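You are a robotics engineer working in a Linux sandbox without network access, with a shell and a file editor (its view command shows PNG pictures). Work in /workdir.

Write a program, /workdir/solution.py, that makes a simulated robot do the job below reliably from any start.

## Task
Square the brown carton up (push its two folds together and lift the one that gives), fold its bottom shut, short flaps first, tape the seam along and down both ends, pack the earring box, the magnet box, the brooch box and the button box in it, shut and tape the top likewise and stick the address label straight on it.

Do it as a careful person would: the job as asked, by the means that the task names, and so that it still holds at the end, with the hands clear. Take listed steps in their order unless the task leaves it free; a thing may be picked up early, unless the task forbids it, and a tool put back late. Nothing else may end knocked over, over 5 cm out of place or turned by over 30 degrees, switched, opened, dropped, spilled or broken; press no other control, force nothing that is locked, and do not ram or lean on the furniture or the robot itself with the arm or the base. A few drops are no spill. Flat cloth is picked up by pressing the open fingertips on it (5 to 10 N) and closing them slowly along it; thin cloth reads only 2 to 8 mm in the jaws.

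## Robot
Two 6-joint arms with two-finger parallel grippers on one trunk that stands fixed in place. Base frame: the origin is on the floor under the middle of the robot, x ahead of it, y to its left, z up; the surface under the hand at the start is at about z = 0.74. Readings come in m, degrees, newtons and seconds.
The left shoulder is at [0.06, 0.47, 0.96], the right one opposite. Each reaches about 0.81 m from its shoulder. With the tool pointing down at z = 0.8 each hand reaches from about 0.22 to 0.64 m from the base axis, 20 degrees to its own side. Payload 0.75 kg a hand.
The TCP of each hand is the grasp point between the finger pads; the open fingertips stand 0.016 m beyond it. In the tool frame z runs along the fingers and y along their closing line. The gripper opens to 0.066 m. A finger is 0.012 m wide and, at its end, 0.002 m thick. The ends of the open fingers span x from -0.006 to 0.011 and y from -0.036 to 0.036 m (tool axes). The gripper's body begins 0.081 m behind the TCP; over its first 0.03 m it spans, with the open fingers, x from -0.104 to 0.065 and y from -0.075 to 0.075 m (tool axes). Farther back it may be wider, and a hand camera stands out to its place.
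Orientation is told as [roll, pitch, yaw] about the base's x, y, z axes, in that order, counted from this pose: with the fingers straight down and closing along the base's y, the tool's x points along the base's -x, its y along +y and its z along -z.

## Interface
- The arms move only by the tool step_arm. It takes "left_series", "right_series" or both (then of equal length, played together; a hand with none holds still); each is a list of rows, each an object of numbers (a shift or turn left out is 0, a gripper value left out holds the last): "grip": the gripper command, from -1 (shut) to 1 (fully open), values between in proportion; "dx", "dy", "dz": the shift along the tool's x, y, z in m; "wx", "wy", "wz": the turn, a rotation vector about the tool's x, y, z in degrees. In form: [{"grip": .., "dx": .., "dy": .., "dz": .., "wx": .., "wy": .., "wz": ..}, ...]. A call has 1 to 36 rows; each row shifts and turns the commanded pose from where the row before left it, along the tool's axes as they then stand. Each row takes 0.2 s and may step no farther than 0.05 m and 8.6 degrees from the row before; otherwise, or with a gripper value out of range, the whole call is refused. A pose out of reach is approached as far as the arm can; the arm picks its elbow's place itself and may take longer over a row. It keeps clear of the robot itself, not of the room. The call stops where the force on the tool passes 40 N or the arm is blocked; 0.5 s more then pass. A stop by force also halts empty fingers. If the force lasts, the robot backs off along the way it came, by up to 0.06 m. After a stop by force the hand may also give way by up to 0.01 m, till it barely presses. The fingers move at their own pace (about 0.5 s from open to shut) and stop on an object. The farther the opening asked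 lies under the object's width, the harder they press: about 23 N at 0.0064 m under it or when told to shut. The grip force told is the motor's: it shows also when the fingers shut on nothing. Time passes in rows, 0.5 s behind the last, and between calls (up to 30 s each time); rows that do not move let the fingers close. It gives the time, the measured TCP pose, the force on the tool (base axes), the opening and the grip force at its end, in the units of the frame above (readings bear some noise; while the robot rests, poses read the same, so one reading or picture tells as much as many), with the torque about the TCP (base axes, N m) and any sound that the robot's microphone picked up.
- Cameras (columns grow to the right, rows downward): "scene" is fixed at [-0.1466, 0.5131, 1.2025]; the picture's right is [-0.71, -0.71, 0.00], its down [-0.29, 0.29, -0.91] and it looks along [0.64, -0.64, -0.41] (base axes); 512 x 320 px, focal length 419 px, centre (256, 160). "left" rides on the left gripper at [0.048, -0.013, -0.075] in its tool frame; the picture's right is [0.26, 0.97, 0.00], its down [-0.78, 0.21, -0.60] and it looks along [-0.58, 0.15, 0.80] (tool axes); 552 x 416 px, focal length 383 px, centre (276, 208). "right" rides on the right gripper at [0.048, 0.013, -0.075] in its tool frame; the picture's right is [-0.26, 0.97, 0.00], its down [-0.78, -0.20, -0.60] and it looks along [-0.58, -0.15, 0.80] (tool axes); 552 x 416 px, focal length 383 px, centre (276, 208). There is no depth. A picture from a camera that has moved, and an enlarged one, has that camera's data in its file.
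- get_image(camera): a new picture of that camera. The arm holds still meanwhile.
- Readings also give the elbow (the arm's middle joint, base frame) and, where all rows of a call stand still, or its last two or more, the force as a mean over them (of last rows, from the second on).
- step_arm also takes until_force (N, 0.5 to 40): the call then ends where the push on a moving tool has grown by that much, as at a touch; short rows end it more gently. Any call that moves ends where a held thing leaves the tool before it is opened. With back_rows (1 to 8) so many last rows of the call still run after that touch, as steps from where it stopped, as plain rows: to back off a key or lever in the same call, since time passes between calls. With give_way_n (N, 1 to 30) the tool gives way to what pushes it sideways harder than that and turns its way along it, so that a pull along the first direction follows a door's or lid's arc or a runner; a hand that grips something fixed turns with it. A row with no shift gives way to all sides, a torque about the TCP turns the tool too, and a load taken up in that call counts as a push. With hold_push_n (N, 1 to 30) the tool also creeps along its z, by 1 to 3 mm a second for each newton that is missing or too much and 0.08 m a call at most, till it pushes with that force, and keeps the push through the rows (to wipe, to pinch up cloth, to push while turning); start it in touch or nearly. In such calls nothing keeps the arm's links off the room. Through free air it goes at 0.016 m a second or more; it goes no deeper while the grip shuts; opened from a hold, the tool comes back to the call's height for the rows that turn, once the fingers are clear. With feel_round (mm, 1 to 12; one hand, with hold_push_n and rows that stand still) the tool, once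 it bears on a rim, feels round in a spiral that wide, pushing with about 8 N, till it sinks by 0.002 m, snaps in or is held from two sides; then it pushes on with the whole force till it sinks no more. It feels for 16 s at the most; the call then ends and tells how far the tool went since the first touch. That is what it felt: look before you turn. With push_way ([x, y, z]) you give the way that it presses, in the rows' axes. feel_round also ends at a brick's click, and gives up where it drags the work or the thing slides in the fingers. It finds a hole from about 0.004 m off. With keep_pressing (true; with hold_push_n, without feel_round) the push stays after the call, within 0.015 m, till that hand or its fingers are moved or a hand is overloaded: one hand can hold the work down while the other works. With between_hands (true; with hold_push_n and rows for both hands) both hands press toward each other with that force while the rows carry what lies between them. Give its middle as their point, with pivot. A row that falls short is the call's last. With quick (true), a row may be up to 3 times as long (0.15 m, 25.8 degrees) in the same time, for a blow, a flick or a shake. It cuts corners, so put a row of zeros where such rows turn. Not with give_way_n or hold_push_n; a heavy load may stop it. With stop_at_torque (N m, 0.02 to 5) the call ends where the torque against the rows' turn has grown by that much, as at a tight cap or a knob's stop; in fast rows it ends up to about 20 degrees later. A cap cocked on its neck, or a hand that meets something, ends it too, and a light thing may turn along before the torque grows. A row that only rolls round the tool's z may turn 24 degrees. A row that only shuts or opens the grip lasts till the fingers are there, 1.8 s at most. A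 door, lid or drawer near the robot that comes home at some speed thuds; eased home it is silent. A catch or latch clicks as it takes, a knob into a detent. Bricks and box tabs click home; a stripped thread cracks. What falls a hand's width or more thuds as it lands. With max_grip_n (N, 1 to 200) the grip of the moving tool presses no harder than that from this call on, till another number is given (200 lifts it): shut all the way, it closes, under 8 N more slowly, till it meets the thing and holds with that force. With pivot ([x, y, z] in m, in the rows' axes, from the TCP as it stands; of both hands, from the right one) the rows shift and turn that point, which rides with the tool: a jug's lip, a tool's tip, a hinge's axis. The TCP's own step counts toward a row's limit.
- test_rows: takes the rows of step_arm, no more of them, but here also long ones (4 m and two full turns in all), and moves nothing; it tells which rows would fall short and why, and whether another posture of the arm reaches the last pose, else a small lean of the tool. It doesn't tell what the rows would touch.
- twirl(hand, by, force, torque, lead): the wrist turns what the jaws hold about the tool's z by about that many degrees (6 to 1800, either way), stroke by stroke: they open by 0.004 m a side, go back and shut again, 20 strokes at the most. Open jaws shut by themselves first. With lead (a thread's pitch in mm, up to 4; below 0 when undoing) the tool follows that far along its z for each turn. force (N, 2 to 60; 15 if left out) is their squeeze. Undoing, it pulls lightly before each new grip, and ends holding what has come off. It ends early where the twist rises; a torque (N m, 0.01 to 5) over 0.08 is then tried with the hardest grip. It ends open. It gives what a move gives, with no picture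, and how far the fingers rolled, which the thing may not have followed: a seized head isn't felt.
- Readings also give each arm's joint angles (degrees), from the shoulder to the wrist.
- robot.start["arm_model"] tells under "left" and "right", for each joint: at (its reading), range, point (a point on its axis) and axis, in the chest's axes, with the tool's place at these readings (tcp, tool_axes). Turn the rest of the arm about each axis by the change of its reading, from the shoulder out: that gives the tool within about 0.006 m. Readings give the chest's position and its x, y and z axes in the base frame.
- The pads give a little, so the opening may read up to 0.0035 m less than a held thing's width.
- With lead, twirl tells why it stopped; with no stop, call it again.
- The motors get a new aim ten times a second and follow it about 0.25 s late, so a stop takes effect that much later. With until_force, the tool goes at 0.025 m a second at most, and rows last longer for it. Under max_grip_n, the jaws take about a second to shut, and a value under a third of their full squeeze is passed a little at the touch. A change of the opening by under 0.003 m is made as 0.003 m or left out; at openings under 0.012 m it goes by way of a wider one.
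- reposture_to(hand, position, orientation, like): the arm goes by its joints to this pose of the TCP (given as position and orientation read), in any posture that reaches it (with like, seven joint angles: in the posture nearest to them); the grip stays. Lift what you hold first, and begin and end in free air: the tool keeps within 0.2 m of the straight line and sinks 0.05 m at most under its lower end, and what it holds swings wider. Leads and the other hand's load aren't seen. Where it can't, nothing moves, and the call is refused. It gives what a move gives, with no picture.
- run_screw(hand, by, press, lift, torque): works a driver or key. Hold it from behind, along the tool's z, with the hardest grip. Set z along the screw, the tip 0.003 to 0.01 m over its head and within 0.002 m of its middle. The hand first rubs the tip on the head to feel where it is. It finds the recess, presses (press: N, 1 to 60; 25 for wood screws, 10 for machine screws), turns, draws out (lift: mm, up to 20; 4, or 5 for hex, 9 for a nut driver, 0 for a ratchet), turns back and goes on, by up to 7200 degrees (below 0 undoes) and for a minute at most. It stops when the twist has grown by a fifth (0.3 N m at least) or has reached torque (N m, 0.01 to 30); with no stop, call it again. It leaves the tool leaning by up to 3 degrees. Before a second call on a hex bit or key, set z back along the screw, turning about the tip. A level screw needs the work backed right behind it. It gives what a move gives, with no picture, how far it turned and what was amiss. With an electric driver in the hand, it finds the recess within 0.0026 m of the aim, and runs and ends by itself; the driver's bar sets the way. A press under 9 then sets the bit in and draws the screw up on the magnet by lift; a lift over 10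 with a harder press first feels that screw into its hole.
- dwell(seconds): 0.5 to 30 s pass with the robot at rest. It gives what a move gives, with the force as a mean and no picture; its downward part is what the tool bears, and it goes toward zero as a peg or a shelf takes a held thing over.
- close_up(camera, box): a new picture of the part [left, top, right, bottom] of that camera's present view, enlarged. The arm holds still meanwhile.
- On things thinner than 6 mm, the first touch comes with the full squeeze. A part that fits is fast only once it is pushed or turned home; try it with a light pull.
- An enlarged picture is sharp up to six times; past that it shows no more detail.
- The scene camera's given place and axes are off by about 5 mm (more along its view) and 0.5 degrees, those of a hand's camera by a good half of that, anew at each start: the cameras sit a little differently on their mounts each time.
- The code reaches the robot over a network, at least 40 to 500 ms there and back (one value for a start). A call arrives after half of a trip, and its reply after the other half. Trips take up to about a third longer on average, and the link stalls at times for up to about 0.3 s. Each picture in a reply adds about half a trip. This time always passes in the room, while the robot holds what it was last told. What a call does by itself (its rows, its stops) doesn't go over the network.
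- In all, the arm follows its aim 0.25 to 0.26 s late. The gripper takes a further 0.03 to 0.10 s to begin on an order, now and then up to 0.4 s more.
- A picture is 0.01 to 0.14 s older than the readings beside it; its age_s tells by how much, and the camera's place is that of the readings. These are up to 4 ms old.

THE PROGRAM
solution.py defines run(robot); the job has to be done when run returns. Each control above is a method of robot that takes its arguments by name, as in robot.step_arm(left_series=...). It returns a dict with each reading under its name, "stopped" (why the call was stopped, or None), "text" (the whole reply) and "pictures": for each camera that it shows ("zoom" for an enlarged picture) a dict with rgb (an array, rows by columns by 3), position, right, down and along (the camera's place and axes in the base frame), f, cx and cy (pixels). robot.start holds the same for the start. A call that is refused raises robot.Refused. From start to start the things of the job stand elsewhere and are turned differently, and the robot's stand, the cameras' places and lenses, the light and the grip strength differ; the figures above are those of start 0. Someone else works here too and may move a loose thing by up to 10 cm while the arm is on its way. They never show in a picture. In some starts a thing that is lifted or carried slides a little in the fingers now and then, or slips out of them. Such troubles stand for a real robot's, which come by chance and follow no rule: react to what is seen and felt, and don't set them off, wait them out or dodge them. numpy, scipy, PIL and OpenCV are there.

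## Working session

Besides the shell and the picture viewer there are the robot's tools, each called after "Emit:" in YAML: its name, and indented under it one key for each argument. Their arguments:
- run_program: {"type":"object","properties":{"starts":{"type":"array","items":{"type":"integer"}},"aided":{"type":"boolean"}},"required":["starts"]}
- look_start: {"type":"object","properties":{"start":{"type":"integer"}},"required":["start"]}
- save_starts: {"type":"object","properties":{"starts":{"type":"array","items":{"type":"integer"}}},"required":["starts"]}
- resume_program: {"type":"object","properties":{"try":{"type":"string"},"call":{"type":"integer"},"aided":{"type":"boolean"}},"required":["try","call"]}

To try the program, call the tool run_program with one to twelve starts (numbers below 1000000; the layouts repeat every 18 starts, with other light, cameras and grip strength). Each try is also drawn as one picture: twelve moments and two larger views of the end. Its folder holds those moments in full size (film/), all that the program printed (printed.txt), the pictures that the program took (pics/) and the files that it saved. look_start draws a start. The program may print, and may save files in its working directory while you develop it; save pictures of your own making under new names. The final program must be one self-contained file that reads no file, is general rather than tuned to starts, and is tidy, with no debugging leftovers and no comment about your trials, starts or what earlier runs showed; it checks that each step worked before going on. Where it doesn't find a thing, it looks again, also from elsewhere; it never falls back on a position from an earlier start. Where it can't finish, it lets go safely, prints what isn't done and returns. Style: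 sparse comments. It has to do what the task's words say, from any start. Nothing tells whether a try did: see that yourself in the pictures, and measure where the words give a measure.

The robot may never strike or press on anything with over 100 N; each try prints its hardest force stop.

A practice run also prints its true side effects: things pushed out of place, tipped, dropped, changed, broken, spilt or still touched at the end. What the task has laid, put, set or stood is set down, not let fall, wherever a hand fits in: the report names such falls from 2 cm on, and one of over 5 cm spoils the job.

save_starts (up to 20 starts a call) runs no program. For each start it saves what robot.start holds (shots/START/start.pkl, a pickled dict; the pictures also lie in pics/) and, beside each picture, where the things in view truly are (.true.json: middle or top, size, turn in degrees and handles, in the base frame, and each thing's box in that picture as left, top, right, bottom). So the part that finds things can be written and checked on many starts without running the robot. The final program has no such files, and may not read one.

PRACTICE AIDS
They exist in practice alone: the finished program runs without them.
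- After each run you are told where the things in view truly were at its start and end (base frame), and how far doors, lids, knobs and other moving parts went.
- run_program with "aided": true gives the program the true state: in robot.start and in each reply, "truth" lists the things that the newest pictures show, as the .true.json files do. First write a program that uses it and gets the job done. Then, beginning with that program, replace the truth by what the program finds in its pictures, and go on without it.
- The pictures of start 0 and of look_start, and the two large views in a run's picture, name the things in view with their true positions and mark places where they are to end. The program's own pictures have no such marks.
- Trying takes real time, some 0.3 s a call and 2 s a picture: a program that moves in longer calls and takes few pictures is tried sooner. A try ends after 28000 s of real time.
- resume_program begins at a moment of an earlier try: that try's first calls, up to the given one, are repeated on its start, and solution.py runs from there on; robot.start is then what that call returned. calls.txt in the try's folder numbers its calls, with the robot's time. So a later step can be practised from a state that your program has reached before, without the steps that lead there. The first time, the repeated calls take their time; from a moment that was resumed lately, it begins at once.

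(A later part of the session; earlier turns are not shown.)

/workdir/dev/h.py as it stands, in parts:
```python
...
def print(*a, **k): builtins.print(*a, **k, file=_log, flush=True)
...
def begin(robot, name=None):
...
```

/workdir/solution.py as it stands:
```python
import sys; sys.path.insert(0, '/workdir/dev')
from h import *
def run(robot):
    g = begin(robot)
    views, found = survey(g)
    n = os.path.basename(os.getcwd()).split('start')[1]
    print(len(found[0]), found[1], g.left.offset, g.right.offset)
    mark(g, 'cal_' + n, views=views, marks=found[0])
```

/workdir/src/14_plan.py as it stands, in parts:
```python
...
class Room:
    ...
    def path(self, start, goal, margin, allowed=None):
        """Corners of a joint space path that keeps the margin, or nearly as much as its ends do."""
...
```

```bash
cd /workdir; for r in 041 049 050 051; do echo "=== $r"; cat runs/${r}_start1/solution.py; done; cat runs/019_start1/log.txt | cut -c1-200; cat runs/021_start1/log.txt | cut -c1-200; cat runs/027_start1/log.txt | cut -c1-200
```

```text
=== 041
import sys; sys.path.insert(0, '/workdir/dev')
from x import *
import x as xx
def centre(g, z=0.915):
    t = g.truth['brown carton']; R = turn(Z * t['yaw']); return Pose(np.r_[(t['centre'] + R[:, 1] * 0.0765)[:2], z], R)
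def run(robot):
    g = begin(robot, 'long0')
    B = Pose((0.402, -0.018, 0.835), turn(Z * -83)); to = Pose((0.41, -0.1, 0.835), turn(Z * -45)); u = B.R[:, 0]
    def peek(tag=''): show(g); zoom_at(g, B.p, 0.22); state(g, tag)
    g.move(**{h: g.arms[h].goal + Z * 0.03 + u * (-0.12 if h == 'left' else 0.12) for h in HANDS})
    cl = lambda B, sq: clasp(B, -Z, sq, 58)
    g.move(**{h: [T + Z * 0.1, T] for h, T in cl(B, -0.02).items()}, grip=1, rest=1); g.settle(*HANDS)
    g.move(**cl(B, 0.008), step=0.008, rest=1); peek('on')
    g.move(**{h: [cl(B.toward(to, k / 10), 0.008)[h] for k in range(1, 11)] for h in HANDS}, step=0.012, rest=1); peek('there')
    g.move(**cl(to, -0.012), step=0.008)
    g.move(right=g.right.goal + vec(-0.03, -0.06, 0.03), left=g.left.goal + vec(-0.02, 0.02, 0.05))
    peek('off'); B = centre(g) if not DRY else to + Z * 0.08; u = B.R[:, 0]; print(B.p, heading(u))
    R = B.R @ turn(Y * -42) @ DOWN; H = Pose(B @ vec(-0.06, 0, 0) - R @ vec(0.009, 0, 0.016), R)
    g.move(left=g.left.goal + Z * 0.08); g.move(left=H + Z * 0.09, grip=1, rest=2); g.settle('left')
    g.move(left=H - Z * 0.02, step=0.008, rest=2); peek('hold')
    mark(g, 'hold0', B=B)
    xx.HOLD = Pose((-0.050, -0.017, -0.005), turn(Y * -42) @ turn(Z * 180) @ DOWN)
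    G = Pose((0.496, -0.439, 0.772), turn(Z * 8)); T = G @ xx.HOLD; T = T.about(T.p, Z * 3)
    g.move(right=g.right.goal + vec(-0.06, -0.12, 0.1))
    q = g.right.inverse(T + Z * 0.08, vec(0, 0, 0, 160, 30, 0)); print(q)
    g.swing(right=g.right.inverse(T + Z * 0.25, vec(0, 0, 0, 0, 30, 0)) * [1, 1, 1, 0, 0, 0] + vec(0, 0, 0, 90, 20, 0)); g.swing(right=q, grip=0.5, rest=2); g.look('right')
    g.move(right=T + Z * 0.03, rest=1); g.settle('right'); g.move(right=T, step=0.008, rest=1); show(g, 'right'); g.look('right')
    g.grip('right', 0, rest=4); show(g, 'right')
    g.move(right=T + Z * 0.03, step=0.008, rest=1); g.look('right'); gun(g)
    g.move(right=T + Z * 0.08, step=0.01, rest=2); show(g, 'right'); g.look('right'); gun(g)
    mark(g, 'gun2')
=== 049
import sys; sys.path.insert(0, '/workdir/dev')
from x import *
def run(robot):
    g = begin(robot, 'tape1'); a = g.right
    B = Pose((0.411, -0.1025, 0.916), turn(Z * -43)); u, v = B.R[:, 0], B.R[:, 1]
    e, r = 0.1085, 0.013
    S = [(0.033+0.028*np.cos(t),0.009+0.028*np.sin(t),0.038) for t in np.radians(np.arange(0,360,60))]+[(0.132,-0.04,0.035),(0.098,-0.03,0.033),(-0.135,-0.017,0.02),(-0.1,-0.017,0.02)]
    a.held = np.array([[*(HOLD.inv @ vec(x, y, 0)), rr] for x, y, rr in S])
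    def W(x, z, E, n=(0, 0), force=0):
        T = use(B @ vec(x, -0.008, z), E, -u)
        return a.bearing(T, -force * (B.R @ vec(n[0], 0, n[1])), B @ vec(x, 0, z)) + B.R @ vec(n[0], 0, n[1]) * -force * 0.0007, T
    def go(*args, step=0.008, rest=0, see=False, **k):
        aim, T = W(*args, **k); g.move(right=aim, step=step, twist=4, rest=rest)
        print(f'#{g.n}', np.round(args[:3], 3), args[4:], 'roller', np.round(B.inv @ (a.now @ HOLD.inv @ ROLLER) * 1000), 'dq', np.round(a.q - a.read_q - a.offset, 1), a.gap)
        if see: g.look('scene'); print('      true', true_roller(g, B), B.inv @ vec(*g.truth['brown carton']['centre']))
    g.move(left=[g.left.goal + Z * 0.06, g.left.goal + vec(0.0, 0.2, 0.08)], step=0.02)
    for x in (0.0, -0.03, -0.06, -0.09): go(x, r, np.interp(x, (-0.1, 0.03), (42, 80)), (0, 1), 7)
    opts = []
    for p in ((0.0, 0.04), (0.02, 0.04), (0.02, 0.05)):
      for az in (-105, -110, -115):
        for lean in (60,):
            R = turn(Z * az) @ turn(Y * -lean) @ DOWN @ turn(Z * -90); S = Pose(B @ vec(*p, 0) - R @ vec(0.003, 0, 0.016), R)
            opts.append((0, {'left': [S + Z * 0.03, S]}, (S, p, az, lean)))
    S, p, az, lean = g.enter(opts, 'hold', gap=0.0, touch=['carton']); print(p, az, lean)
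    g.move(left=g.left.bearing(S, -Z * 18), step=0.008, rest=1); show(g, 'left')
    mark(g, 'tape2'); g.look('left')
    go(-e, r, 40, (0, 1), 6); go(-e - r - 0.006, 0.012, 38, step=0.005); go(-e - r - 0.004, -0.008, 38, step=0.005, see=True)
    go(-e - r, -0.012, 38, (-1, 0), 7, rest=1, see=True)
    for z in (-0.03, -0.045, -0.06): go(-e - r, z, 38, (-1, 0), 7, see=z < -0.05)
    mark(g, 'tape3')
    for E in (46, 54, 62, 70): go(-e - r, -0.06, E, (-1, 0), 4, rest=1)
    go(-e - 0.05, -0.05, 62, see=True); g.move(left=[g.left.goal + Z * 0.06, g.left.goal + vec(0, 0.2, 0.1)]); go(-e - 0.03, 0.04, 65, step=0.02); go(0.0, 0.07, 80, step=0.03); go(0.1, 0.07, 80, step=0.03); g.move(right=a.goal + vec(-0.1, -0.25, 0))
    zoom_at(g, B @ vec(-0.06, 0, 0), 0.1); state(g); gun(g)
    G = Pose((0.496, -0.439, 0.772), turn(Z * 8)); T = G @ HOLD; T = T.about(T.p, Z * 3)
    q = a.inverse(T + Z * 0.08, vec(0, 0, 0, 160, 30, 0))
    g.travel('right', q, pace=0.022, allowed=lambda R: (R @ HOLD.R.T)[..., 2, 2] > -0.15)
    T0 = G @ Pose((-0.050, -0.017, -0.005), turn(Y * -44) @ turn(Z * 180) @ DOWN); T0 = T0.about(T0.p, Z * 3)
    g.move(right=[T + Z * 0.02, T0], step=0.006, rest=2); g.look('right'); gun(g)
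    g.grip('right', 0.05, rest=2); a.weight = 0; a.held = np.zeros((0, 4)); g.move(right=T0 + Z * 0.08, step=0.015); g.look('right'); gun(g)
    mark(g, 'taped')
    for h, at, frm in (('right', B @ vec(0.09, 0, -0.02), B @ vec(0.25, -0.05, 0.1)), ('left', B @ vec(-0.09, 0, -0.02), B @ vec(-0.22, 0.05, 0.13))):
        g.enter([(0, {h: [eye(g, h, at, frm, roll)]}, None) for roll in range(0, 360, 30)], 'look'); g.look(h)
=== 050
import sys; sys.path.insert(0, '/workdir/dev')
from x import *
def run(robot):
    g = begin(robot, 'tape3'); a = g.right
    B = Pose((0.411, -0.1025, 0.916), turn(Z * -43)); u, v = B.R[:, 0], B.R[:, 1]
    e, r = 0.1085, 0.013
    def W(x, z, E, n=(0, 0), force=0):
        T = use(B @ vec(x, -0.008, z), E, -u)
        return a.bearing(T, -force * (B.R @ vec(n[0], 0, n[1])), B @ vec(x, 0, z)) + B.R @ vec(n[0], 0, n[1]) * -force * 0.0007, T
    def go(*args, step=0.008, rest=0, see=False, **k):
        aim, T = W(*args, **k); g.move(right=aim, step=step, twist=4, rest=rest)
        print(f'#{g.n}', np.round(args[:3], 3), args[4:], 'roller', np.round(B.inv @ (a.now @ HOLD.inv @ ROLLER) * 1000), 'dq', np.round(a.q - a.read_q - a.offset, 1), a.gap)
        if see: g.look('scene'); print('      true', true_roller(g, B), B.inv @ vec(*g.truth['brown carton']['centre']))
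    for x, z, E in ((0, -0.062, 46), (0.004, -0.066, 54), (0.006, -0.074, 58), (0.006, -0.082, 58), (0.006, -0.09, 58), (0.01, -0.09, 66)): go(-e - r - x, z, E, (-1, 0), 6, rest=1)
    zoom_at(g, B @ vec(-0.11, 0, -0.04), 0.06)
    go(-e - 0.04, -0.06, 60); go(-e - 0.04, -0.02, 60); zoom_at(g, B @ vec(-0.11, 0, -0.04), 0.06)
    g.move(left=[g.left.now + Z * 0.04, g.left.now + vec(0, 0.2, 0.1)])
    go(-e - 0.04, 0.02, 65); go(-e - 0.04, 0.05, 65); go(-e - 0.04, 0.08, 70); zoom_at(g, B @ vec(-0.11, 0, -0.02), 0.08); go(0.0, 0.07, 80, step=0.03); go(0.1, 0.07, 80, step=0.03); g.move(right=a.goal + vec(-0.1, -0.25, 0))
    zoom_at(g, B @ vec(-0.11, 0, -0.04), 0.06); state(g); gun(g)
    G = Pose((0.496, -0.439, 0.772), turn(Z * 8)); T = G @ HOLD; T = T.about(T.p, Z * 3)
    q = a.inverse(T + Z * 0.08, vec(0, 0, 0, 160, 30, 0))
    g.travel('right', q, pace=0.022, allowed=lambda R: (R @ HOLD.R.T)[..., 2, 2] > -0.15)
    T0 = G @ Pose((-0.050, -0.017, -0.005), turn(Y * -44) @ turn(Z * 180) @ DOWN); T0 = T0.about(T0.p, Z * 3)
    g.move(right=[T + Z * 0.02, T0], step=0.006, rest=2); g.look('right'); gun(g)
    g.grip('right', 0.05, rest=2); a.weight = 0; a.held = np.zeros((0, 4)); g.move(right=T0 + Z * 0.08, step=0.015); g.look('right'); gun(g)
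    g.enter([(0, {'right': [eye(g, 'right', B @ vec(0.1, 0, -0.02), B @ vec(0.25, -0.05, 0.1), roll)]}, None) for roll in range(0, 360, 30)], 'look'); g.look('right')
    mark(g, 'taped')
=== 051
import sys; sys.path.insert(0, '/workdir/dev')
from x import *
def run(robot):
    g = begin(robot, 'tape3'); a = g.right
    B = Pose((0.411, -0.1025, 0.916), turn(Z * -43)); u, v = B.R[:, 0], B.R[:, 1]
    e, r = 0.1085, 0.013
    def W(x, z, E, n=(0, 0), force=0):
        T = use(B @ vec(x, -0.008, z), E, -u)
        return a.bearing(T, -force * (B.R @ vec(n[0], 0, n[1])), B @ vec(x, 0, z)) + B.R @ vec(n[0], 0, n[1]) * -force * 0.0007, T
    def go(*args, step=0.008, rest=0, see=False, **k):
        aim, T = W(*args, **k); g.move(right=aim, step=step, twist=4, rest=rest)
        print(f'#{g.n}', np.round(args[:3], 3), args[4:], 'roller', np.round(B.inv @ (a.now @ HOLD.inv @ ROLLER) * 1000), 'dq', np.round(a.q - a.read_q - a.offset, 1), a.gap)
        if see: g.look('scene'); print('      true', true_roller(g, B), B.inv @ vec(*g.truth['brown carton']['centre']))
    go(-e - r - 0.012, -0.06, 40)
    for k in range(1, 11):
        g.move(right=use(B @ vec(-e - r - 0.012 - 0.005 * k, -0.008 - 0.011 * k, -0.06), min(40 + 5 * k, 70), -u), step=0.008, twist=4)
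        print(k, np.round(B.inv @ (a.now @ HOLD.inv @ ROLLER) * 1000), 'dq', np.round(a.q - a.read_q - a.offset, 1), g.reading['text'].count('heard'))
        if k in (3, 6): zoom_at(g, B @ vec(-0.11, 0, -0.04), 0.08); state(g)
        if 'snap' in g.reading['text']: break
    zoom_at(g, B @ vec(-0.11, 0, -0.04), 0.08); state(g)
    g.move(left=g.left.now + Z * 0.04, rest=2); g.move(left=g.left.goal + vec(0, 0.2, 0.1))
    g.move(right=a.goal + Z * 0.13); go(0.1, 0.07, 80, step=0.03); g.move(right=a.goal + vec(-0.1, -0.25, 0))
    zoom_at(g, B @ vec(-0.11, 0, -0.04), 0.06); state(g); gun(g)
    G = Pose((0.496, -0.439, 0.772), turn(Z * 8)); T = G @ HOLD; T = T.about(T.p, Z * 3)
    q = a.inverse(T + Z * 0.08, vec(0, 0, 0, 160, 30, 0))
    g.travel('right', q, pace=0.022, allowed=lambda R: (R @ HOLD.R.T)[..., 2, 2] > -0.15)
    T0 = G @ Pose((-0.050, -0.017, -0.005), turn(Y * -44) @ turn(Z * 180) @ DOWN); T0 = T0.about(T0.p, Z * 3)
    g.move(right=[T + Z * 0.02, T0], step=0.006, rest=2); g.look('right'); gun(g)
    g.grip('right', 0.05, rest=2); a.weight = 0; a.held = np.zeros((0, 4)); g.move(right=T0 + Z * 0.08, step=0.015); g.look('right'); gun(g)
    g.enter([(0, {'right': [eye(g, 'right', B @ vec(0.1, 0, -0.02), B @ vec(0.25, -0.05, 0.1), roll)]}, None) for roll in range(0, 360, 30)], 'look'); g.look('right')
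    mark(g, 'taped')
#33 tips [  -7.9 -130.6   23.3] [275.4 -20.2  20.1] F [ 2.5 -3.5  3.5] [ 2.3 -0.8  5. ]
#34 tips [  -9.6 -131.5    4.4] [270.3 -21.1   1.8] F [-2.4  6.6  3.9] [-6.7 -2.1  5.9]
#35 tips [  -8.3 -116.2    4.1] [270.1 -20.5   1.7] F [-6.5 12.2  4.4] [-5.8 -2.2  5.4]
   #36 carton [0.433, -0.025, 0.742] yaw -98.0 tilt 0 fb=-0 lb=0 bt=0 ft=0 lt=0 bw=178 lw=2 
#37 tips [  -5.3 -112.6    3.7] [269.9 -20.    1.7] F [-5.1  9.9 11.2] [-4.7 -2.5  4.4]
   #38 carton [0.436, -0.027, 0.742] yaw -98.0 tilt 0 fb=-0 lb=0 bt=0 ft=0 lt=0 bw=178 lw=2 
#39 tips [  -5.6 -111.6    3.6] [253.7 -19.7   0.5] F [-5.8 10.5 12. ] [-5.6 -6.9  3.7]
MARK sq0 call 39 019_start1
#40 tips [  -5.3 -110.9    3.7] [239.6 -21.3  57.1] F [-4.2  7.9 10.4] [  4.2   0.5 -10. ]
   held #41 carton [0.438, -0.025, 0.747] yaw -96.0 tilt 2 bb=0 fb=-0 lb=0 rb=-0 bt=0 rt=-0 bw=156 lw=24 rw=24 
#42 tips [  -5.1 -110.7    3.6] [249.3 -21.3   1.4] F [-3.1  7.6 10.6] [-7.9 -3.7  5.7]
   free #43 carton [0.438, -0.025, 0.742] yaw -96.0 tilt 0 bb=0 fb=-0 lb=0 bt=0 ft=0 lt=0 bw=173 lw=7 
#44 tips [  -5.1 -109.4    3.8] [214.9 -18.6  93.5] F [-2.8  8.1 11.5] [  2.5  -6.1 -12.5]
   held #45 carton [0.44, -0.024, 0.743] yaw -96.0 tilt 0 bb=0 fb=-0 lb=0 rb=-0 bt=0 rt=-0 bw=138 lw=42 rw=42 
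#46 tips [  -5.  -109.6    3.5] [249.3 -19.3   1.9] F [-2.9  5.  11. ] [-7.5 -2.6  4.3]
   free #47 carton [0.439, -0.025, 0.742] yaw -96.0 tilt 0 bb=0 fb=-0 lb=0 rb=-0 bt=0 ft=0 lt=0 bw=165 lw=15 
#48 tips [  -7.3 -100.5   12.4] [192.8   0.9 117.6] F [-2.9 16.7 20.1] [ -0.8 -27.1  -4.3]
   held #49 carton [0.45, -0.009, 0.762] yaw -89.0 tilt 6 bb=1 fb=-6 lb=2 rb=1 bt=0 rt=-0 bw=142 lw=38 rw=38 
#50 tips [  -4.9 -108.     3.5] [241.6 -19.3  51.1] F [-0.7  4.   7.8] [1.2 1.3 3.6]
   free #51 carton [0.442, -0.021, 0.742] yaw -94.0 tilt 0 bb=1 fb=-0 lb=2 rb=0 bt=0 rt=-0 bw=157 lw=23 rw=23 
MARK sq1 call 51 019_start1
#52 tips [-114.9  -26.5    4.7] [242.  -48.8  50.3] F [-6.9  5.9  5.5] [0.1 0.9 3.9]
#54 tips [-65.2 -25.3   5.4] [320.4 -24.2  68.3] F [-8.8  9.2  5.8] [ 0.1 -0.3 -7.1]
   #55 carton [0.44, -0.061, 0.742] yaw -93.0 tilt 0 bb=1 fb=0 lb=1 rb=0 lt=0 rt=-0 bw=165 lw=15 rw=15 
#56 tips [-112.2  -23.6    1. ] [279.6 -29.3  69. ] F [ 2.4 -3.6  4.1] [ 1.6 -0.7 -6.9]
#57 tips [-113.6  -22.4    0.9] [248.  -21.3  28.8] F [ 2.  -1.1  6. ] [-8.8 -7.6  4.7]
MARK sq2a call 57 021_start1
#58 tips [-114.8  -21.9    0.8] [214.6 -23.6  83.3] F [0.7 0.6 6.6] [-0.3 -3.8 -7.3]
   held #59 carton [0.442, -0.056, 0.742] yaw -94.0 tilt 0 bb=1 lb=1 rb=0 bt=0 lt=0 rt=-0 bw=139 lw=41 rw=41 
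#60 tips [-114.8  -21.9    0.8] [244.3 -23.3  29.7] F [ 0.9 -1.1  6.6] [2.1 0.4 4.5]
   free #61 carton [0.442, -0.056, 0.742] yaw -94.0 tilt 0 bb=1 fb=0 lb=1 rb=0 bt=0 rt=-0 bw=164 lw=16 rw=16 
#62 tips [-115.   -21.9    0.8] [160.4 -21.7 127.6] F [0.4 1.6 7.8] [-8.9 -8.1 -0.6]
   held #63 carton [0.443, -0.058, 0.746] yaw -93.0 tilt 2 bb=1 lb=1 rb=0 bt=0 lt=0 rt=-0 bw=115 lw=65 rw=65 
#64 tips [-115.   -21.9    0.8] [245.4 -24.1  29.5] F [2.7 1.1 6.5] [2.1 0.5 4.7]
   free #65 carton [0.443, -0.056, 0.742] yaw -93.0 tilt 0 bb=1 fb=0 lb=1 rb=0 bt=0 rt=-0 bw=162 lw=18 rw=18 
#66 tips [-116.1  -21.1    0.8] [ 94.4 -22.7 140.5] F [1.1 2.  7.4] [-9.9 -9.1 -0.3]
   held #67 carton [0.444, -0.06, 0.746] yaw -93.0 tilt 2 bb=1 fb=0 lb=1 rb=0 lt=0 rt=-0 bw=84 lw=96 rw=96 
#69 tips [-114.9  -22.1    0.7] [223.5 -25.3  77.1] F [0.  0.8 6.9] [2.1 1.1 4. ]
   free #70 carton [0.444, -0.058, 0.742] yaw -93.0 tilt 0 bb=1 fb=0 lb=1 rb=0 bt=0 rt=-0 bw=142 lw=38 rw=38 
#71 tips [-121.9  -15.1    1.1] [ 73.8 -13.2 130.8] F [-0.6 11.1  7.4] [-10.8 -24.1  -1.1]
   held #72 carton [0.453, -0.059, 0.742] yaw -91.0 tilt 0 bb=1 lb=1 rb=0 bt=0 lt=0 rt=-0 bw=73 lw=107 rw=107 
#73 tips [-116.8  -19.1    2.5] [195.6 -25.  103.2] F [0.8 3.1 7.8] [11.7  6.  -3.4]
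   free #74 carton [0.45, -0.06, 0.757] yaw -93.0 tilt 8 fb=1 lb=1 rb=0 ft=0 lt=0 rt=-0 bw=83 lw=97 rw=97 
MARK sq2 call 74 021_start1
#58 r [ 0.415 -0.166  0.904] err [ 2.7 -1.6  2.2] [ 0.  -0.4 -0.5] F [-9. -7.  2.] gap 0.0468 q [ 30  17 103  35  46  18]
   80 #59 carton [0.444, -0.058, 0.743] yaw -93.0 tilt 0 bb=1 fb=0 lb=1 rb=0 lt=0 rt=-0 bw=95 lw=85 rw=85 
#60 r [ 0.415 -0.16   0.903] err [2.8 0.7 8.2] [ 0.8 -0.5 -0.4] F [-6. -6.  9.] gap 0.0464 q [ 31  17 103  36  45  18]
   press #61 carton [0.444, -0.058, 0.742] yaw -93.0 tilt 0 bb=1 fb=0 lb=1 rb=0 lt=0 rt=-0 bw=92 lw=88 rw=88 
#62 r [ 0.415 -0.159  0.903] err [2.8 1.6 8.4] [ 0.7 -0.7 -0.4] F [-5. -5. 10.] gap 0.0464 q [ 31  18 103  36  45  18]
   alone #63 carton [0.444, -0.058, 0.742] yaw -93.0 tilt 0 bb=1 fb=0 rb=0 bt=0 ft=0 rt=-0 bw=92 lw=88 rw=88 
#64 r [ 0.421 -0.07   0.873] err [2.5 0.9 4.6] [ 0.2 -0.3 -0.3] F [-9. -9.  4.] gap 0.0449 q [40 30 88 32 43 30]
   held #65 carton [0.445, -0.048, 0.742] yaw -94.0 tilt 0 bb=1 fb=0 rb=0 bt=0 ft=0 rt=-0 bw=52 lw=128 rw=128 
#66 r [ 0.411 -0.189  0.9  ] err [ 1.   5.  11.8] [ 1.3 -0.9  0.3] F [4. 3. 9.] gap 0.0456 q [ 27  15 108  38  45  11]
   back #67 carton [0.443, -0.05, 0.742] yaw -94.0 tilt 0 bb=1 fb=0 rb=0 bt=0 ft=0 rt=-0 bw=100 lw=80 rw=80 
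#68 r [ 0.423 -0.055  0.862] err [ 3.4  0.1 10. ] [ 0.6 -0.7 -0.2] F [ -9. -10.   8.] gap 0.0449 q [41 33 86 32 42 30]
   held #69 carton [0.446, -0.045, 0.742] yaw -94.0 tilt 0 bb=1 fb=0 rb=0 bt=0 ft=0 rt=-0 bw=45 lw=135 rw=135 
#70 r [ 0.413 -0.166  0.903] err [0.9 3.3 7.7] [ 1.  -0.7 -0.1] F [8. 6. 4.] gap 0.0456 q [ 30  17 104  36  45  16]
   back #71 carton [0.444, -0.048, 0.742] yaw -94.0 tilt 0 bb=1 fb=0 rb=0 bt=0 ft=0 rt=-0 bw=90 lw=90 rw=90 
#72 r [ 0.43  -0.039  0.861] err [ 9.4  4.  29. ] [ 2.7 -1.7 -1.2] F [-12. -16.  22.] gap 0.0445 q [42 35 83 33 40 30]
   held #73 carton [0.453, -0.027, 0.742] yaw -94.0 tilt 0 bb=1 fb=0 rb=0 bt=0 ft=0 rt=-0 bw=45 lw=135 rw=135 
#74 r [ 0.416 -0.141  0.901] err [1.8 2.1 3.7] [ 0.6 -0.  -0. ] F [10.  7. -1.] gap 0.0452 q [33 20 99 35 46 21]
   back #75 carton [0.445, -0.046, 0.742] yaw -93.0 tilt 0 bb=1 fb=0 rb=0 bt=0 ft=0 rt=-0 bw=80 lw=100 rw=100 
#76 r [ 0.415 -0.152  0.944] err [ 0.7  0.8 -3.3] [-0.1  0.1 -0.4] F [ 0.  1. -7.] gap 0.0449 q [32 15 97 31 52 25]
   free #77 carton [0.445, -0.046, 0.742] yaw -93.0 tilt 0 bb=1 fb=0 lb=1 rb=0 bt=0 rt=-0 bw=91 lw=89 rw=89 
MARK sq4 call 77 027_start1
```

View /workdir/start0/pics/000_scene.png

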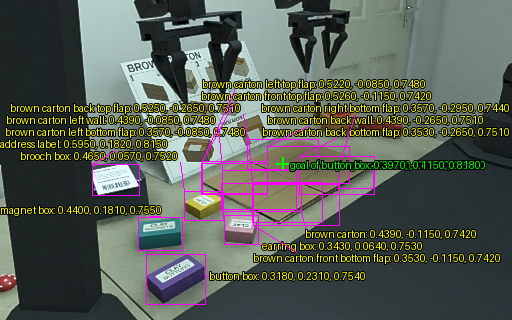

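```bash
cd /workdir/tmp; cat > a.py <<'E'
import sys; sys.path.insert(0,'/workdir/dev')
from t import *
for n in range(18):
    g=begin(None,f'cal_{n}'); T=g.truth
    miss=[k for k in ['red tape gun','address label','carton leaflet',*BOXES] if k not in T]
    l=T.get('carton leaflet'); c=T['brown carton']; gun=T.get('red tape gun'); f=T.get('address label')
    print(n,miss,'leaf',l and (l['centre'],l['yaw']),'carton',c['centre'][:2],c['yaw'],'gun',gun and (gun['centre'][:2],gun['yaw']),'lab',f and (f['centre'][:2],f['yaw']))
print(set(k for n in range(18) for k in begin(None,f'cal_{n}').truth))
E
python3 a.py; cat lay.py; ls /workdir/shots
```

```text
0 ['carton leaflet'] leaf None carton [0.439, -0.115] -90.0 gun ([0.51, -0.553], 10.0) lab ([0.595, 0.182], -108.0)
1 [] leaf ([0.684, -0.096, 0.873], -101.0) carton [0.426, -0.021] -97.0 gun ([0.496, -0.439], 8.0) lab ([0.567, 0.21], -76.0)
2 [] leaf ([0.724, -0.256, 0.873], -90.0) carton [0.43, -0.161] -90.0 gun ([0.464, -0.592], 10.0) lab ([0.57, 0.094], -90.0)
3 ['carton leaflet'] leaf None carton [0.477, -0.15] -105.0 gun ([0.517, -0.554], 7.0) lab ([0.607, 0.178], -100.0)
4 ['carton leaflet'] leaf None carton [0.479, -0.226] -113.0 gun ([0.515, -0.562], -3.0) lab ([0.572, 0.095], -85.0)
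5 ['carton leaflet'] leaf None carton [0.456, -0.104] -86.0 gun ([0.58, -0.48], 5.0) lab ([0.665, 0.21], -82.0)
6 ['carton leaflet'] leaf None carton [0.387, -0.141] -61.0 gun ([0.45, -0.537], 1.0) lab ([0.585, 0.18], -97.0)
7 [] leaf ([0.672, -0.213, 0.873], -90.0) carton [0.424, -0.137] -92.0 gun ([0.426, -0.508], 0.0) lab ([0.581, 0.086], -86.0)
8 [] leaf ([0.724, -0.256, 0.873], -90.0) carton [0.451, -0.196] -100.0 gun ([0.464, -0.592], 10.0) lab ([0.57, 0.094], -90.0)
9 [] leaf ([0.688, -0.253, 0.873], -80.0) carton [0.357, -0.239] -67.0 gun ([0.454, -0.579], 4.0) lab ([0.587, 0.109], -109.0)
10 ['carton leaflet'] leaf None carton [0.399, -0.156] -89.0 gun ([0.5, -0.528], -4.0) lab ([0.642, 0.103], -71.0)
11 [] leaf ([0.696, -0.105, 0.873], -88.0) carton [0.409, -0.05] -79.0 gun ([0.495, -0.412], -1.0) lab ([0.595, 0.212], -69.0)
12 [] leaf ([0.7, -0.11, 0.873], -93.0) carton [0.374, -0.123] -82.0 gun ([0.512, -0.533], 14.0) lab ([0.551, 0.201], -105.0)
13 ['carton leaflet'] leaf None carton [0.43, -0.111] -90.0 gun ([0.464, -0.542], 10.0) lab ([0.57, 0.144], -90.0)
14 [] leaf ([0.713, -0.276, 0.873], -90.0) carton [0.414, -0.161] -85.0 gun ([0.439, -0.522], 9.0) lab ([0.545, 0.095], -88.0)
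15 ['carton leaflet'] leaf None carton [0.48, -0.061] -90.0 gun ([0.514, -0.492], 10.0) lab ([0.62, 0.194], -90.0)
16 [] leaf ([0.713, -0.101, 0.873], -87.0) carton [0.379, -0.086] -97.0 gun ([0.437, -0.488], 15.0) lab ([0.59, 0.217], -108.0)
17 [] leaf ([0.688, -0.214, 0.873], -91.0) carton [0.395, -0.163] -91.0 gun ([0.481, -0.533], 8.0) lab ([0.585, 0.13], -117.0)
{'inside', 'back wall', 'toadstool stem', 'left bottom flap', 'brown carton', 'button box', 'blue door wall', 'chimney pot', 'cottage lawn', 'left top flap', 'toadstool cap', 'back bottom flap', 'earring box', 'right bottom flap', 'carton leaflet', 'brooch box', 'right top flap', 'left wall', 'right wall', 'front top flap', 'front bottom flap', 'red tape gun', 'corner log', 'magnet box', 'cat figure', 'address label', 'window wall', 'label feeder', 'back top flap'}
import sys; sys.path.insert(0,'/workdir/dev')
from h import *
ims=[]
for n in range(18):
    T={}
    for c in ('scene','left','right'):
        j=json.load(open(f'/workdir/shots/{n}/pics/000_{c}.true.json'))
        for t in (j if isinstance(j,list) else j.get('things',j)): T[t['name']]=t
    im=np.full((150,390,3),255,np.uint8); k=300
    P=lambda p: np.round(np.c_[(0.6-np.array(p)[:,1])*k,(0.72-np.array(p)[:,0])*k]).astype(np.int32)
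    def R(t,lo,hi,col,th=1): cv2.polylines(im,[P(tpose(t)@np.array([[lo[0],lo[1],0],[hi[0],lo[1],0],[hi[0],hi[1],0],[lo[0],hi[1],0]]))],True,col,th)
    for y in np.arange(-0.6,0.61,0.1): cv2.polylines(im,[P([[0.2,y],[0.72,y]])],False,(150,150,255) if abs(y)<0.01 else (225,225,225))
    for x in np.arange(0.3,0.71,0.1): cv2.polylines(im,[P([[x,-0.7],[x,0.6]])],False,(225,225,225))
    for name,t in T.items():
        if name in BOXES: s=np.array(BOXES[name])/2; R(t,-s,s,(200,0,200))
        if name=='brown carton': R(t,(-0.105,-0.124),(0.255,0.124),(160,90,0))
        if name=='address label': R(t,(-0.038,-0.057),(0.038,0.057),(0,0,0)); R(t,(-0.06,-0.033),(0.06,0.085),(90,90,90))
        if name=='red tape gun': R(t,(-0.153,-0.062),(0.153,0.062),(255,0,0))
        if name=='carton leaflet': R(t,(-0.21,-0.1),(0.21,-0.09),(0,120,0))
    cv2.putText(im,str(n),(2,12),0,0.45,(0,0,0)); cv2.rectangle(im,(0,0),(389,149),(0,0,0)); ims.append(im)
sheet(ims,4,1.0)
print([k for k in T])
0
1
10
11
12
13
14
15
16
17
2
3
4
5
6
7
8
9
```

```bash
cd /workdir; cat runs/048_start1/solution.py; cut -c1-200 runs/048_start1/log.txt; cut -c1-220 runs/049_start1/log.txt; cut -c1-220 runs/051_start1/log.txt | head -30
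```

```text
import sys; sys.path.insert(0, '/workdir/dev')
from x import *
def run(robot):
    g = begin(robot, 'tape0'); a = g.right
    B = Pose((0.411, -0.1025, 0.916), turn(Z * -43)); u, v = B.R[:, 0], B.R[:, 1]
    c = g.things['carton'] = Carton(B - Z * 0.052, 90); c.flaps[0] = 90
    g.things['leaflet'] = leaflet(flat(0.585, -0.077, -11)); g.things['feeder'] = Thing(flat(0.593, 0.217, -76), FEEDER)
    a.weight, a.centre_of_mass, a.bias = 4.5, HOLD.inv @ vec(0.03, 0, 0), np.zeros(6)
    a.held = np.array([[*(HOLD.inv @ vec(*p[:3])), p[3]] for p in ((0.033, 0.006, 0, 0.06), (0.125, -0.04, 0, 0.04), (-0.13, -0.017, 0, 0.02))])
    e, r = 0.1085, 0.013
    def W(x, z, E, n=(0, 0), force=0):
        T = use(B @ vec(x, -0.008, z), E, -u)
        return a.bearing(T, -force * (B.R @ vec(n[0], 0, n[1])), B @ vec(x, 0, z)) + B.R @ vec(n[0], 0, n[1]) * -force * 0.0007, T
    def go(*args, step=0.008, rest=0, see=False, **k):
        aim, T = W(*args, **k); g.move(right=aim, step=step, twist=4, rest=rest)
        print(f'#{g.n}', np.round(args[:3], 3), args[4:], 'roller', np.round(B.inv @ (a.now @ HOLD.inv @ ROLLER) * 1000), 'dq', np.round(a.q - a.read_q - a.offset, 1), a.gap)
        if see: g.look('scene'); print('      true', true_roller(g, B), B.inv @ vec(*g.truth['brown carton']['centre']))
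    go(e + 0.03, -0.06, 85, rest=1)
    go(e + r, -0.06, 85, (1, 0), 7.5, rest=2)
    for z in (-0.04, -0.02, -0.003): go(e + r, z, 85, (1, 0), 7.5)
    go(e + r, 0.008, 85, (1, 0), 2); go(e + r, 0.024, 85); go(e - 0.004, 0.022, 83, see=True)
    go(e - 0.006, r, 83, (0, 1), 7, rest=1, see=True)
    for x in (0.08, 0.055, 0.03): go(x, r, 80, (0, 1), 7)
    mark(g, 'tape1')
    g.move(left=[g.left.goal + Z * 0.06, g.left.goal + vec(0.0, 0.2, 0.08)], step=0.02)
    for x in (0.0, -0.03, -0.06, -0.09): go(x, r, np.interp(x, (-0.1, 0.03), (42, 80)), (0, 1), 7)
    opts = []
    for az in (-90, -80, -100, -70):
        for lean in (45, 55):
            R = turn(Z * az) @ turn(Y * -lean) @ DOWN; S = Pose(B @ vec(0.015, 0.02, 0) - R @ vec(0.009, 0, 0.016), R)
            opts.append((0, {'left': [S + Z * 0.04, S]}, (S, az, lean)))
    S, az, lean = g.enter(opts, 'hold', touch=['carton']); print(az, lean)
    g.move(left=g.left.bearing(S, -Z * 18), step=0.008, rest=1); show(g, 'left')
    mark(g, 'tape2'); g.look('left')
    go(-e, r, 40, (0, 1), 6); go(-e - r - 0.006, 0.012, 38, step=0.005); go(-e - r - 0.004, -0.008, 38, step=0.005, see=True)
    go(-e - r, -0.012, 38, (-1, 0), 7, rest=1, see=True)
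    for z in (-0.03, -0.045, -0.06): go(-e - r, z, 38, (-1, 0), 7, see=z < -0.05)
    mark(g, 'tape3')
    for E in (46, 54, 62, 70): go(-e - r, -0.06, E, (-1, 0), 4, rest=1)
    go(-e - 0.05, -0.05, 62, see=True); g.move(left=[g.left.goal + Z * 0.08, g.left.goal + vec(0, 0.2, 0.1)]); go(-e - 0.03, 0.04, 65, step=0.02); go(0.0, 0.07, 80, step=0.03); go(0.1, 0.07, 80, step=0.03); g.move(right=a.goal + vec(-0.1, -0.25, 0))
    zoom_at(g, B @ vec(-0.06, 0, 0), 0.1); state(g); gun(g)
    G = Pose((0.496, -0.439, 0.772), turn(Z * 8)); T = G @ HOLD; T = T.about(T.p, Z * 3)
    q = a.inverse(T + Z * 0.08, vec(0, 0, 0, 160, 30, 0))
    g.travel('right', q, pace=0.022, allowed=lambda R: (R @ HOLD.R.T)[..., 2, 2] > -0.15)
    T0 = G @ Pose((-0.050, -0.017, -0.005), turn(Y * -44) @ turn(Z * 180) @ DOWN); T0 = T0.about(T0.p, Z * 3)
    g.move(right=[T + Z * 0.02, T0], step=0.006, rest=2); g.look('right'); gun(g)
    g.grip('right', 0.05, rest=2); a.weight = 0; a.held = np.zeros((0, 4)); g.move(right=T0 + Z * 0.08, step=0.015); g.look('right'); gun(g)
    mark(g, 'taped')
    for h, at, frm in (('right', B @ vec(0.09, 0, -0.02), B @ vec(0.25, -0.05, 0.1)), ('left', B @ vec(-0.09, 0, -0.02), B @ vec(-0.22, 0.05, 0.13))):
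        g.enter([(0, {h: [eye(g, h, at, frm, roll)]}, None) for roll in range(0, 360, 30)], 'look'); g.look(h)
#210 [ 0.138 -0.06  85.   ] () roller [140.  -8. -64.] dq [ 0.  -0.6  0.2  0.2  0.1 -0. ] 0.0218
#211 [ 0.122 -0.06  85.   ] (7.5,) roller [113.  -7. -63.] dq [ 1.1 -0.4  0.3  1.2  0.5  2.3] 0.0222
   TEXT 212 ['heard: rip']
#212 [ 0.122 -0.04  85.   ] (7.5,) roller [111.  -7. -44.] dq [ 0.9 -0.7  0.6  1.4  0.   1.8] 0.0222
   TEXT 213 ['heard: rip']
#213 [ 0.122 -0.02  85.   ] (7.5,) roller [110.  -8. -25.] dq [ 0.9 -0.7  0.5  1.3 -0.   1.7] 0.0222
   TEXT 214 ['heard: rip']
#214 [ 0.122 -0.003 85.   ] (7.5,) roller [110.  -7.  -8.] dq [ 0.8 -0.5  0.2  1.3  0.4  1.9] 0.0222
#215 [ 0.122  0.008 85.   ] (2,) roller [114.  -5.  11.] dq [-0.2 -0.1  0.6  0.3 -0.2 -0.3] 0.0218
#216 [ 0.122  0.024 85.   ] () roller [121.  -6.  28.] dq [-0.1  0.2  0.2  0.   0.1 -0.2] 0.0218
#217 [ 0.104  0.022 83.   ] () roller [105.  -4.  19.] dq [ 0.  -1.   0.8 -0.1 -0.   0.1] 0.0218
      true (array([104.,   3.,  18.]), 82, 3, 5, True) [-0.0023 -0.0767 -0.052 ]
   TEXT 219 ['heard: rip']
#219 [ 0.102  0.013 83.   ] (7,) roller [105.  -3.  11.] dq [-0.1  0.4  1.6  0.2  0.5 -0.1] 0.0218
      true (array([104.,   3.,  11.]), 82, 3, 5, True) [-0.0023 -0.0767 -0.052 ]
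   TEXT 221 ['heard: rip']
#221 [ 0.08   0.013 80.   ] (7,) roller [85. -7. 11.] dq [0.2 0.8 1.3 0.4 0.  0.4] 0.0218
   TEXT 222 ['heard: rip']
#222 [ 0.055  0.013 80.   ] (7,) roller [61. -7. 11.] dq [0.3 1.  0.9 0.5 0.3 0.6] 0.0218
   TEXT 223 ['heard: rip']
#223 [ 0.03   0.013 80.   ] (7,) roller [33. -6. 11.] dq [0.  1.1 0.7 0.5 0.6 0.6] 0.0218
MARK tape1 call 223 048_start1
   TEXT 225 ['heard: rip']
#225 [ 0.     0.013 71.231] (7,) roller [ 2. -7. 11.] dq [-0.   0.9  1.   0.7  0.   0.7] 0.0218
   TEXT 226 ['heard: rip']
#226 [-0.03   0.013 62.462] (7,) roller [-27.  -7.  12.] dq [ 0.1  0.6  1.4  0.8 -0.5  1.6] 0.0218
   TEXT 227 ['heard: rip']
#227 [-0.06   0.013 53.692] (7,) roller [-56.  -7.  12.] dq [0.1 0.9 0.4 1.4 0.1 1.8] 0.0218
   TEXT 228 ['heard: rip']
#228 [-0.09   0.013 44.923] (7,) roller [-88.  -8.  11.] dq [-0.   1.1 -0.   1.4 -0.   1.6] 0.0218
   TEXT 225 ['heard: rip']
#225 [ 0.     0.013 71.231] (7,) roller [ 3. -7. 12.] dq [0.  1.  0.8 0.8 0.1 0.6] 0.0218
   TEXT 226 ['heard: rip']
#226 [-0.03   0.013 62.462] (7,) roller [-26.  -7.  12.] dq [ 0.1  0.6  1.4  0.9 -0.4  1.8] 0.0218
   TEXT 227 ['heard: rip']
#227 [-0.06   0.013 53.692] (7,) roller [-56.  -7.  11.] dq [0.2 0.9 0.6 1.1 0.1 2. ] 0.0218
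   TEXT 228 ['heard: rip']
#228 [-0.09   0.013 44.923] (7,) roller [-88.  -8.  11.] dq [0.  1.1 0.  1.4 0.  1.6] 0.0218
   TEXT 230 ['heard: rip']
(0.02, 0.05) -105 60
#231 l [ 0.465 -0.068  0.926] err [ 3.2 -8.2 46.8] [-4.7 -1.2  0.3] F [ 7. -1. 23.] gap 0.0 q [-38  58  40 -65  66  -6]
MARK tape2 call 231 049_start1
#233 [-0.108  0.013 40.   ] (6,) roller [-114.   -9.    3.] dq [-0.2  0.5  0.2  0.3  0.1  0.7] 0.0218
#234 [-0.128  0.012 38.   ] () roller [-129.   -9.   14.] dq [-0.1  0.3  0.4 -0.2 -0.2 -0. ] 0.0218
#235 [-0.126 -0.008 38.   ] () roller [-127.   -9.  -13.] dq [-0.2 -0.5 -0.  -0.1  0.   0. ] 0.0218
      true (array([-130.,   -4.,  -15.]), 37, -4, -1, True) [-0.0023 -0.0767 -0.052 ]
   TEXT 237 ['heard: rip']
#237 [-0.122 -0.012 38.   ] (7,) roller [-111.  -10.  -16.] dq [-0.9 -0.4 -0.4 -0.6  0.5 -0.8] 0.0218
      true (array([-119.,   -3.,  -24.]), 38, -3, 1, True) [-0.0023 -0.0767 -0.052 ]
#239 [-0.122 -0.03  38.   ] (7,) roller [-110.   -9.  -31.] dq [-0.7 -0.  -0.3 -0.5  0.5 -1.4] 0.0218
#240 [-0.122 -0.045 38.   ] (7,) roller [-110.  -10.  -42.] dq [-0.7  0.4 -0.  -0.5  0.2 -0.9] 0.0218
#241 [-0.122 -0.06  38.   ] (7,) roller [-110.  -10.  -55.] dq [-0.7  0.9 -0.3 -0.6  0.3 -1.1] 0.0218
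      true (array([-120.,   -4.,  -63.]), 40, -4, -1, True) [-0.0023 -0.0767 -0.052 ]
MARK tape3 call 242 049_start1
#243 [-0.122 -0.06  46.   ] (4,) roller [-109.   -9.  -62.] dq [-0.3 -0.6 -0.2  0.3  0.1 -0.4] 0.0218
#244 [-0.122 -0.06  54.   ] (4,) roller [-116.   -8.  -62.] dq [-0.9 -0.6  0.2  0.2  0.1 -0.7] 0.0218
#245 [-0.122 -0.06  62.   ] (4,) roller [-124.   -7.  -57.] dq [-1.4  0.1  0.4 -0.2  0.3 -1. ] 0.0218
#246 [-0.122 -0.06  70.   ] (4,) roller [-130.   -5.  -51.] dq [-1.7  0.4  0.9 -0.5  0.3 -1.5] 0.0218
#247 [-0.158 -0.05  62.   ] () roller [-160.   -8.  -46.] dq [-0.   0.4  0.2 -0.3 -0.1  0.3] 0.0218
      true (array([-170.,   -4.,  -50.]), 64, -4, -1, True) [-0.0023 -0.0767 -0.052 ]
   TEXT 249 ['heard: snap']
#250 [-0.138  0.04  65.   ] () roller [-137.   -7.   32.] dq [ 0.  -0.9 -0.2  0.2  0.3  0.2] 0.0218
#251 [ 0.    0.07 80.  ] () roller [-1. -6. 67.] dq [-0.4 -1.   0.9  0.5 -0.4 -0.2] 0.0218
#252 [ 0.1   0.07 80.  ] () roller [99. -7. 76.] dq [-0.   0.1  1.  -0.2 -0.5  0.1] 0.0218
   #254 carton [0.475, -0.044, 0.864] yaw -10.0 tilt 90 bb=90 fb=90 lb=96 bt=1 lt=1 bw=93 lw=87 rw=87 
    [0.401, -0.434, 1.135] -54.0 88 [[0.38, -0.412, 1.226]] pred [ 0.399  -0.442   1.1368] [ 0.3744 -0.4192  1.2263] roller [ 0.3815 -0.4261  0.9897] []
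    [0.502, -0.432, 0.772] 11.0 2 [[0.414, -0.468, 0.776]] pred [ 0.5003 -0.4346  0.7709] [ 0.4123 -0.4693  0.7841] roller [ 0.6464 -0.4562  0.7515] []
    [0.502, -0.435, 0.769] 12.0 0 [[0.414, -0.472, 0.769]] pred [ 0.4975 -0.4338  0.8429] [ 0.4095 -0.4677  0.8582] roller [ 0.6429 -0.4567  0.8201] []
MARK taped call 261 049_start1
#243 [-0.134 -0.06  40.   ] () roller [-133.   -9.  -56.] dq [-0.1  0.6 -0.4  0.1 -0.1 -0. ] 0.0218
1 [-138.  -20.  -66.] dq [-0.2 -0.9 -0.1  0.4 -0.1 -0.1] 0
2 [-144.  -31.  -65.] dq [-0.2 -1.1  0.5  0.2 -0.4  0.1] 0
3 [-148.  -41.  -64.] dq [-0.2 -0.8  0.1  0.4 -0.   0. ] 0
   #247 carton [0.357, -0.157, 0.864] yaw -42.0 tilt 90 OLD bb=90 fb=90 lb=97 bt=-1 lt=1 bw=93 lw=87 rw=87 
4 [-154.  -53.  -64.] dq [-0.2 -0.6 -0.   0.2 -0.  -0. ] 0
5 [-161.  -63.  -64.] dq [-0.2 -0.9  0.7 -0.1 -0.4 -0. ] 0
6 [-165.  -73.  -62.] dq [-0.1 -0.7  0.4 -0.   0.   0.2] 0
   #251 carton [0.357, -0.159, 0.864] yaw -42.0 tilt 90 bb=90 fb=90 lb=97 bt=-1 lt=1 bw=93 lw=87 rw=87 
7 [-171.  -85.  -63.] dq [-0.1 -0.9  0.7 -0.2 -0.3  0.1] 0
   TEXT 253 ['heard: snap']
8 [-175.  -96.  -62.] dq [-0.1 -0.5  0.3 -0.1  0.   0. ] 1
   #254 carton [0.357, -0.159, 0.864] yaw -42.0 tilt 90 bb=90 fb=90 lb=97 bt=-1 lt=1 bw=93 lw=87 rw=87 
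#258 [ 0.1   0.07 80.  ] () roller [101.  -8.  73.] dq [-0.1  0.7 -0.6  0.2  0.5  0. ] 0.0218
   #260 carton [0.358, 0.041, 0.997] yaw -40.0 tilt 87 bb=90 fb=90 lb=97 bt=-0 lt=1 bw=93 lw=87 rw=87 
    [0.402, -0.433, 1.136] -49.0 89 [[0.38, -0.411, 1.226]] pred [ 0.3994 -0.4425  1.1372] [ 0.3749 -0.4194  1.2266] roller [ 0.3819 -0.4268  0.9901] []
    [0.503, -0.433, 0.774] 11.0 3 [[0.415, -0.469, 0.778]] pred [ 0.5014 -0.4358  0.7729] [ 0.4133 -0.4705  0.7858] roller [ 0.6476 -0.4575  0.7539] []
    [0.502, -0.437, 0.769] 11.0 0 [[0.413, -0.473, 0.769]] pred [ 0.4972 -0.4344  0.8463] [ 0.4095 -0.4689  0.8613] roller [ 0.6428 -0.4563  0.8237] []
MARK taped call 269 051_start1
```

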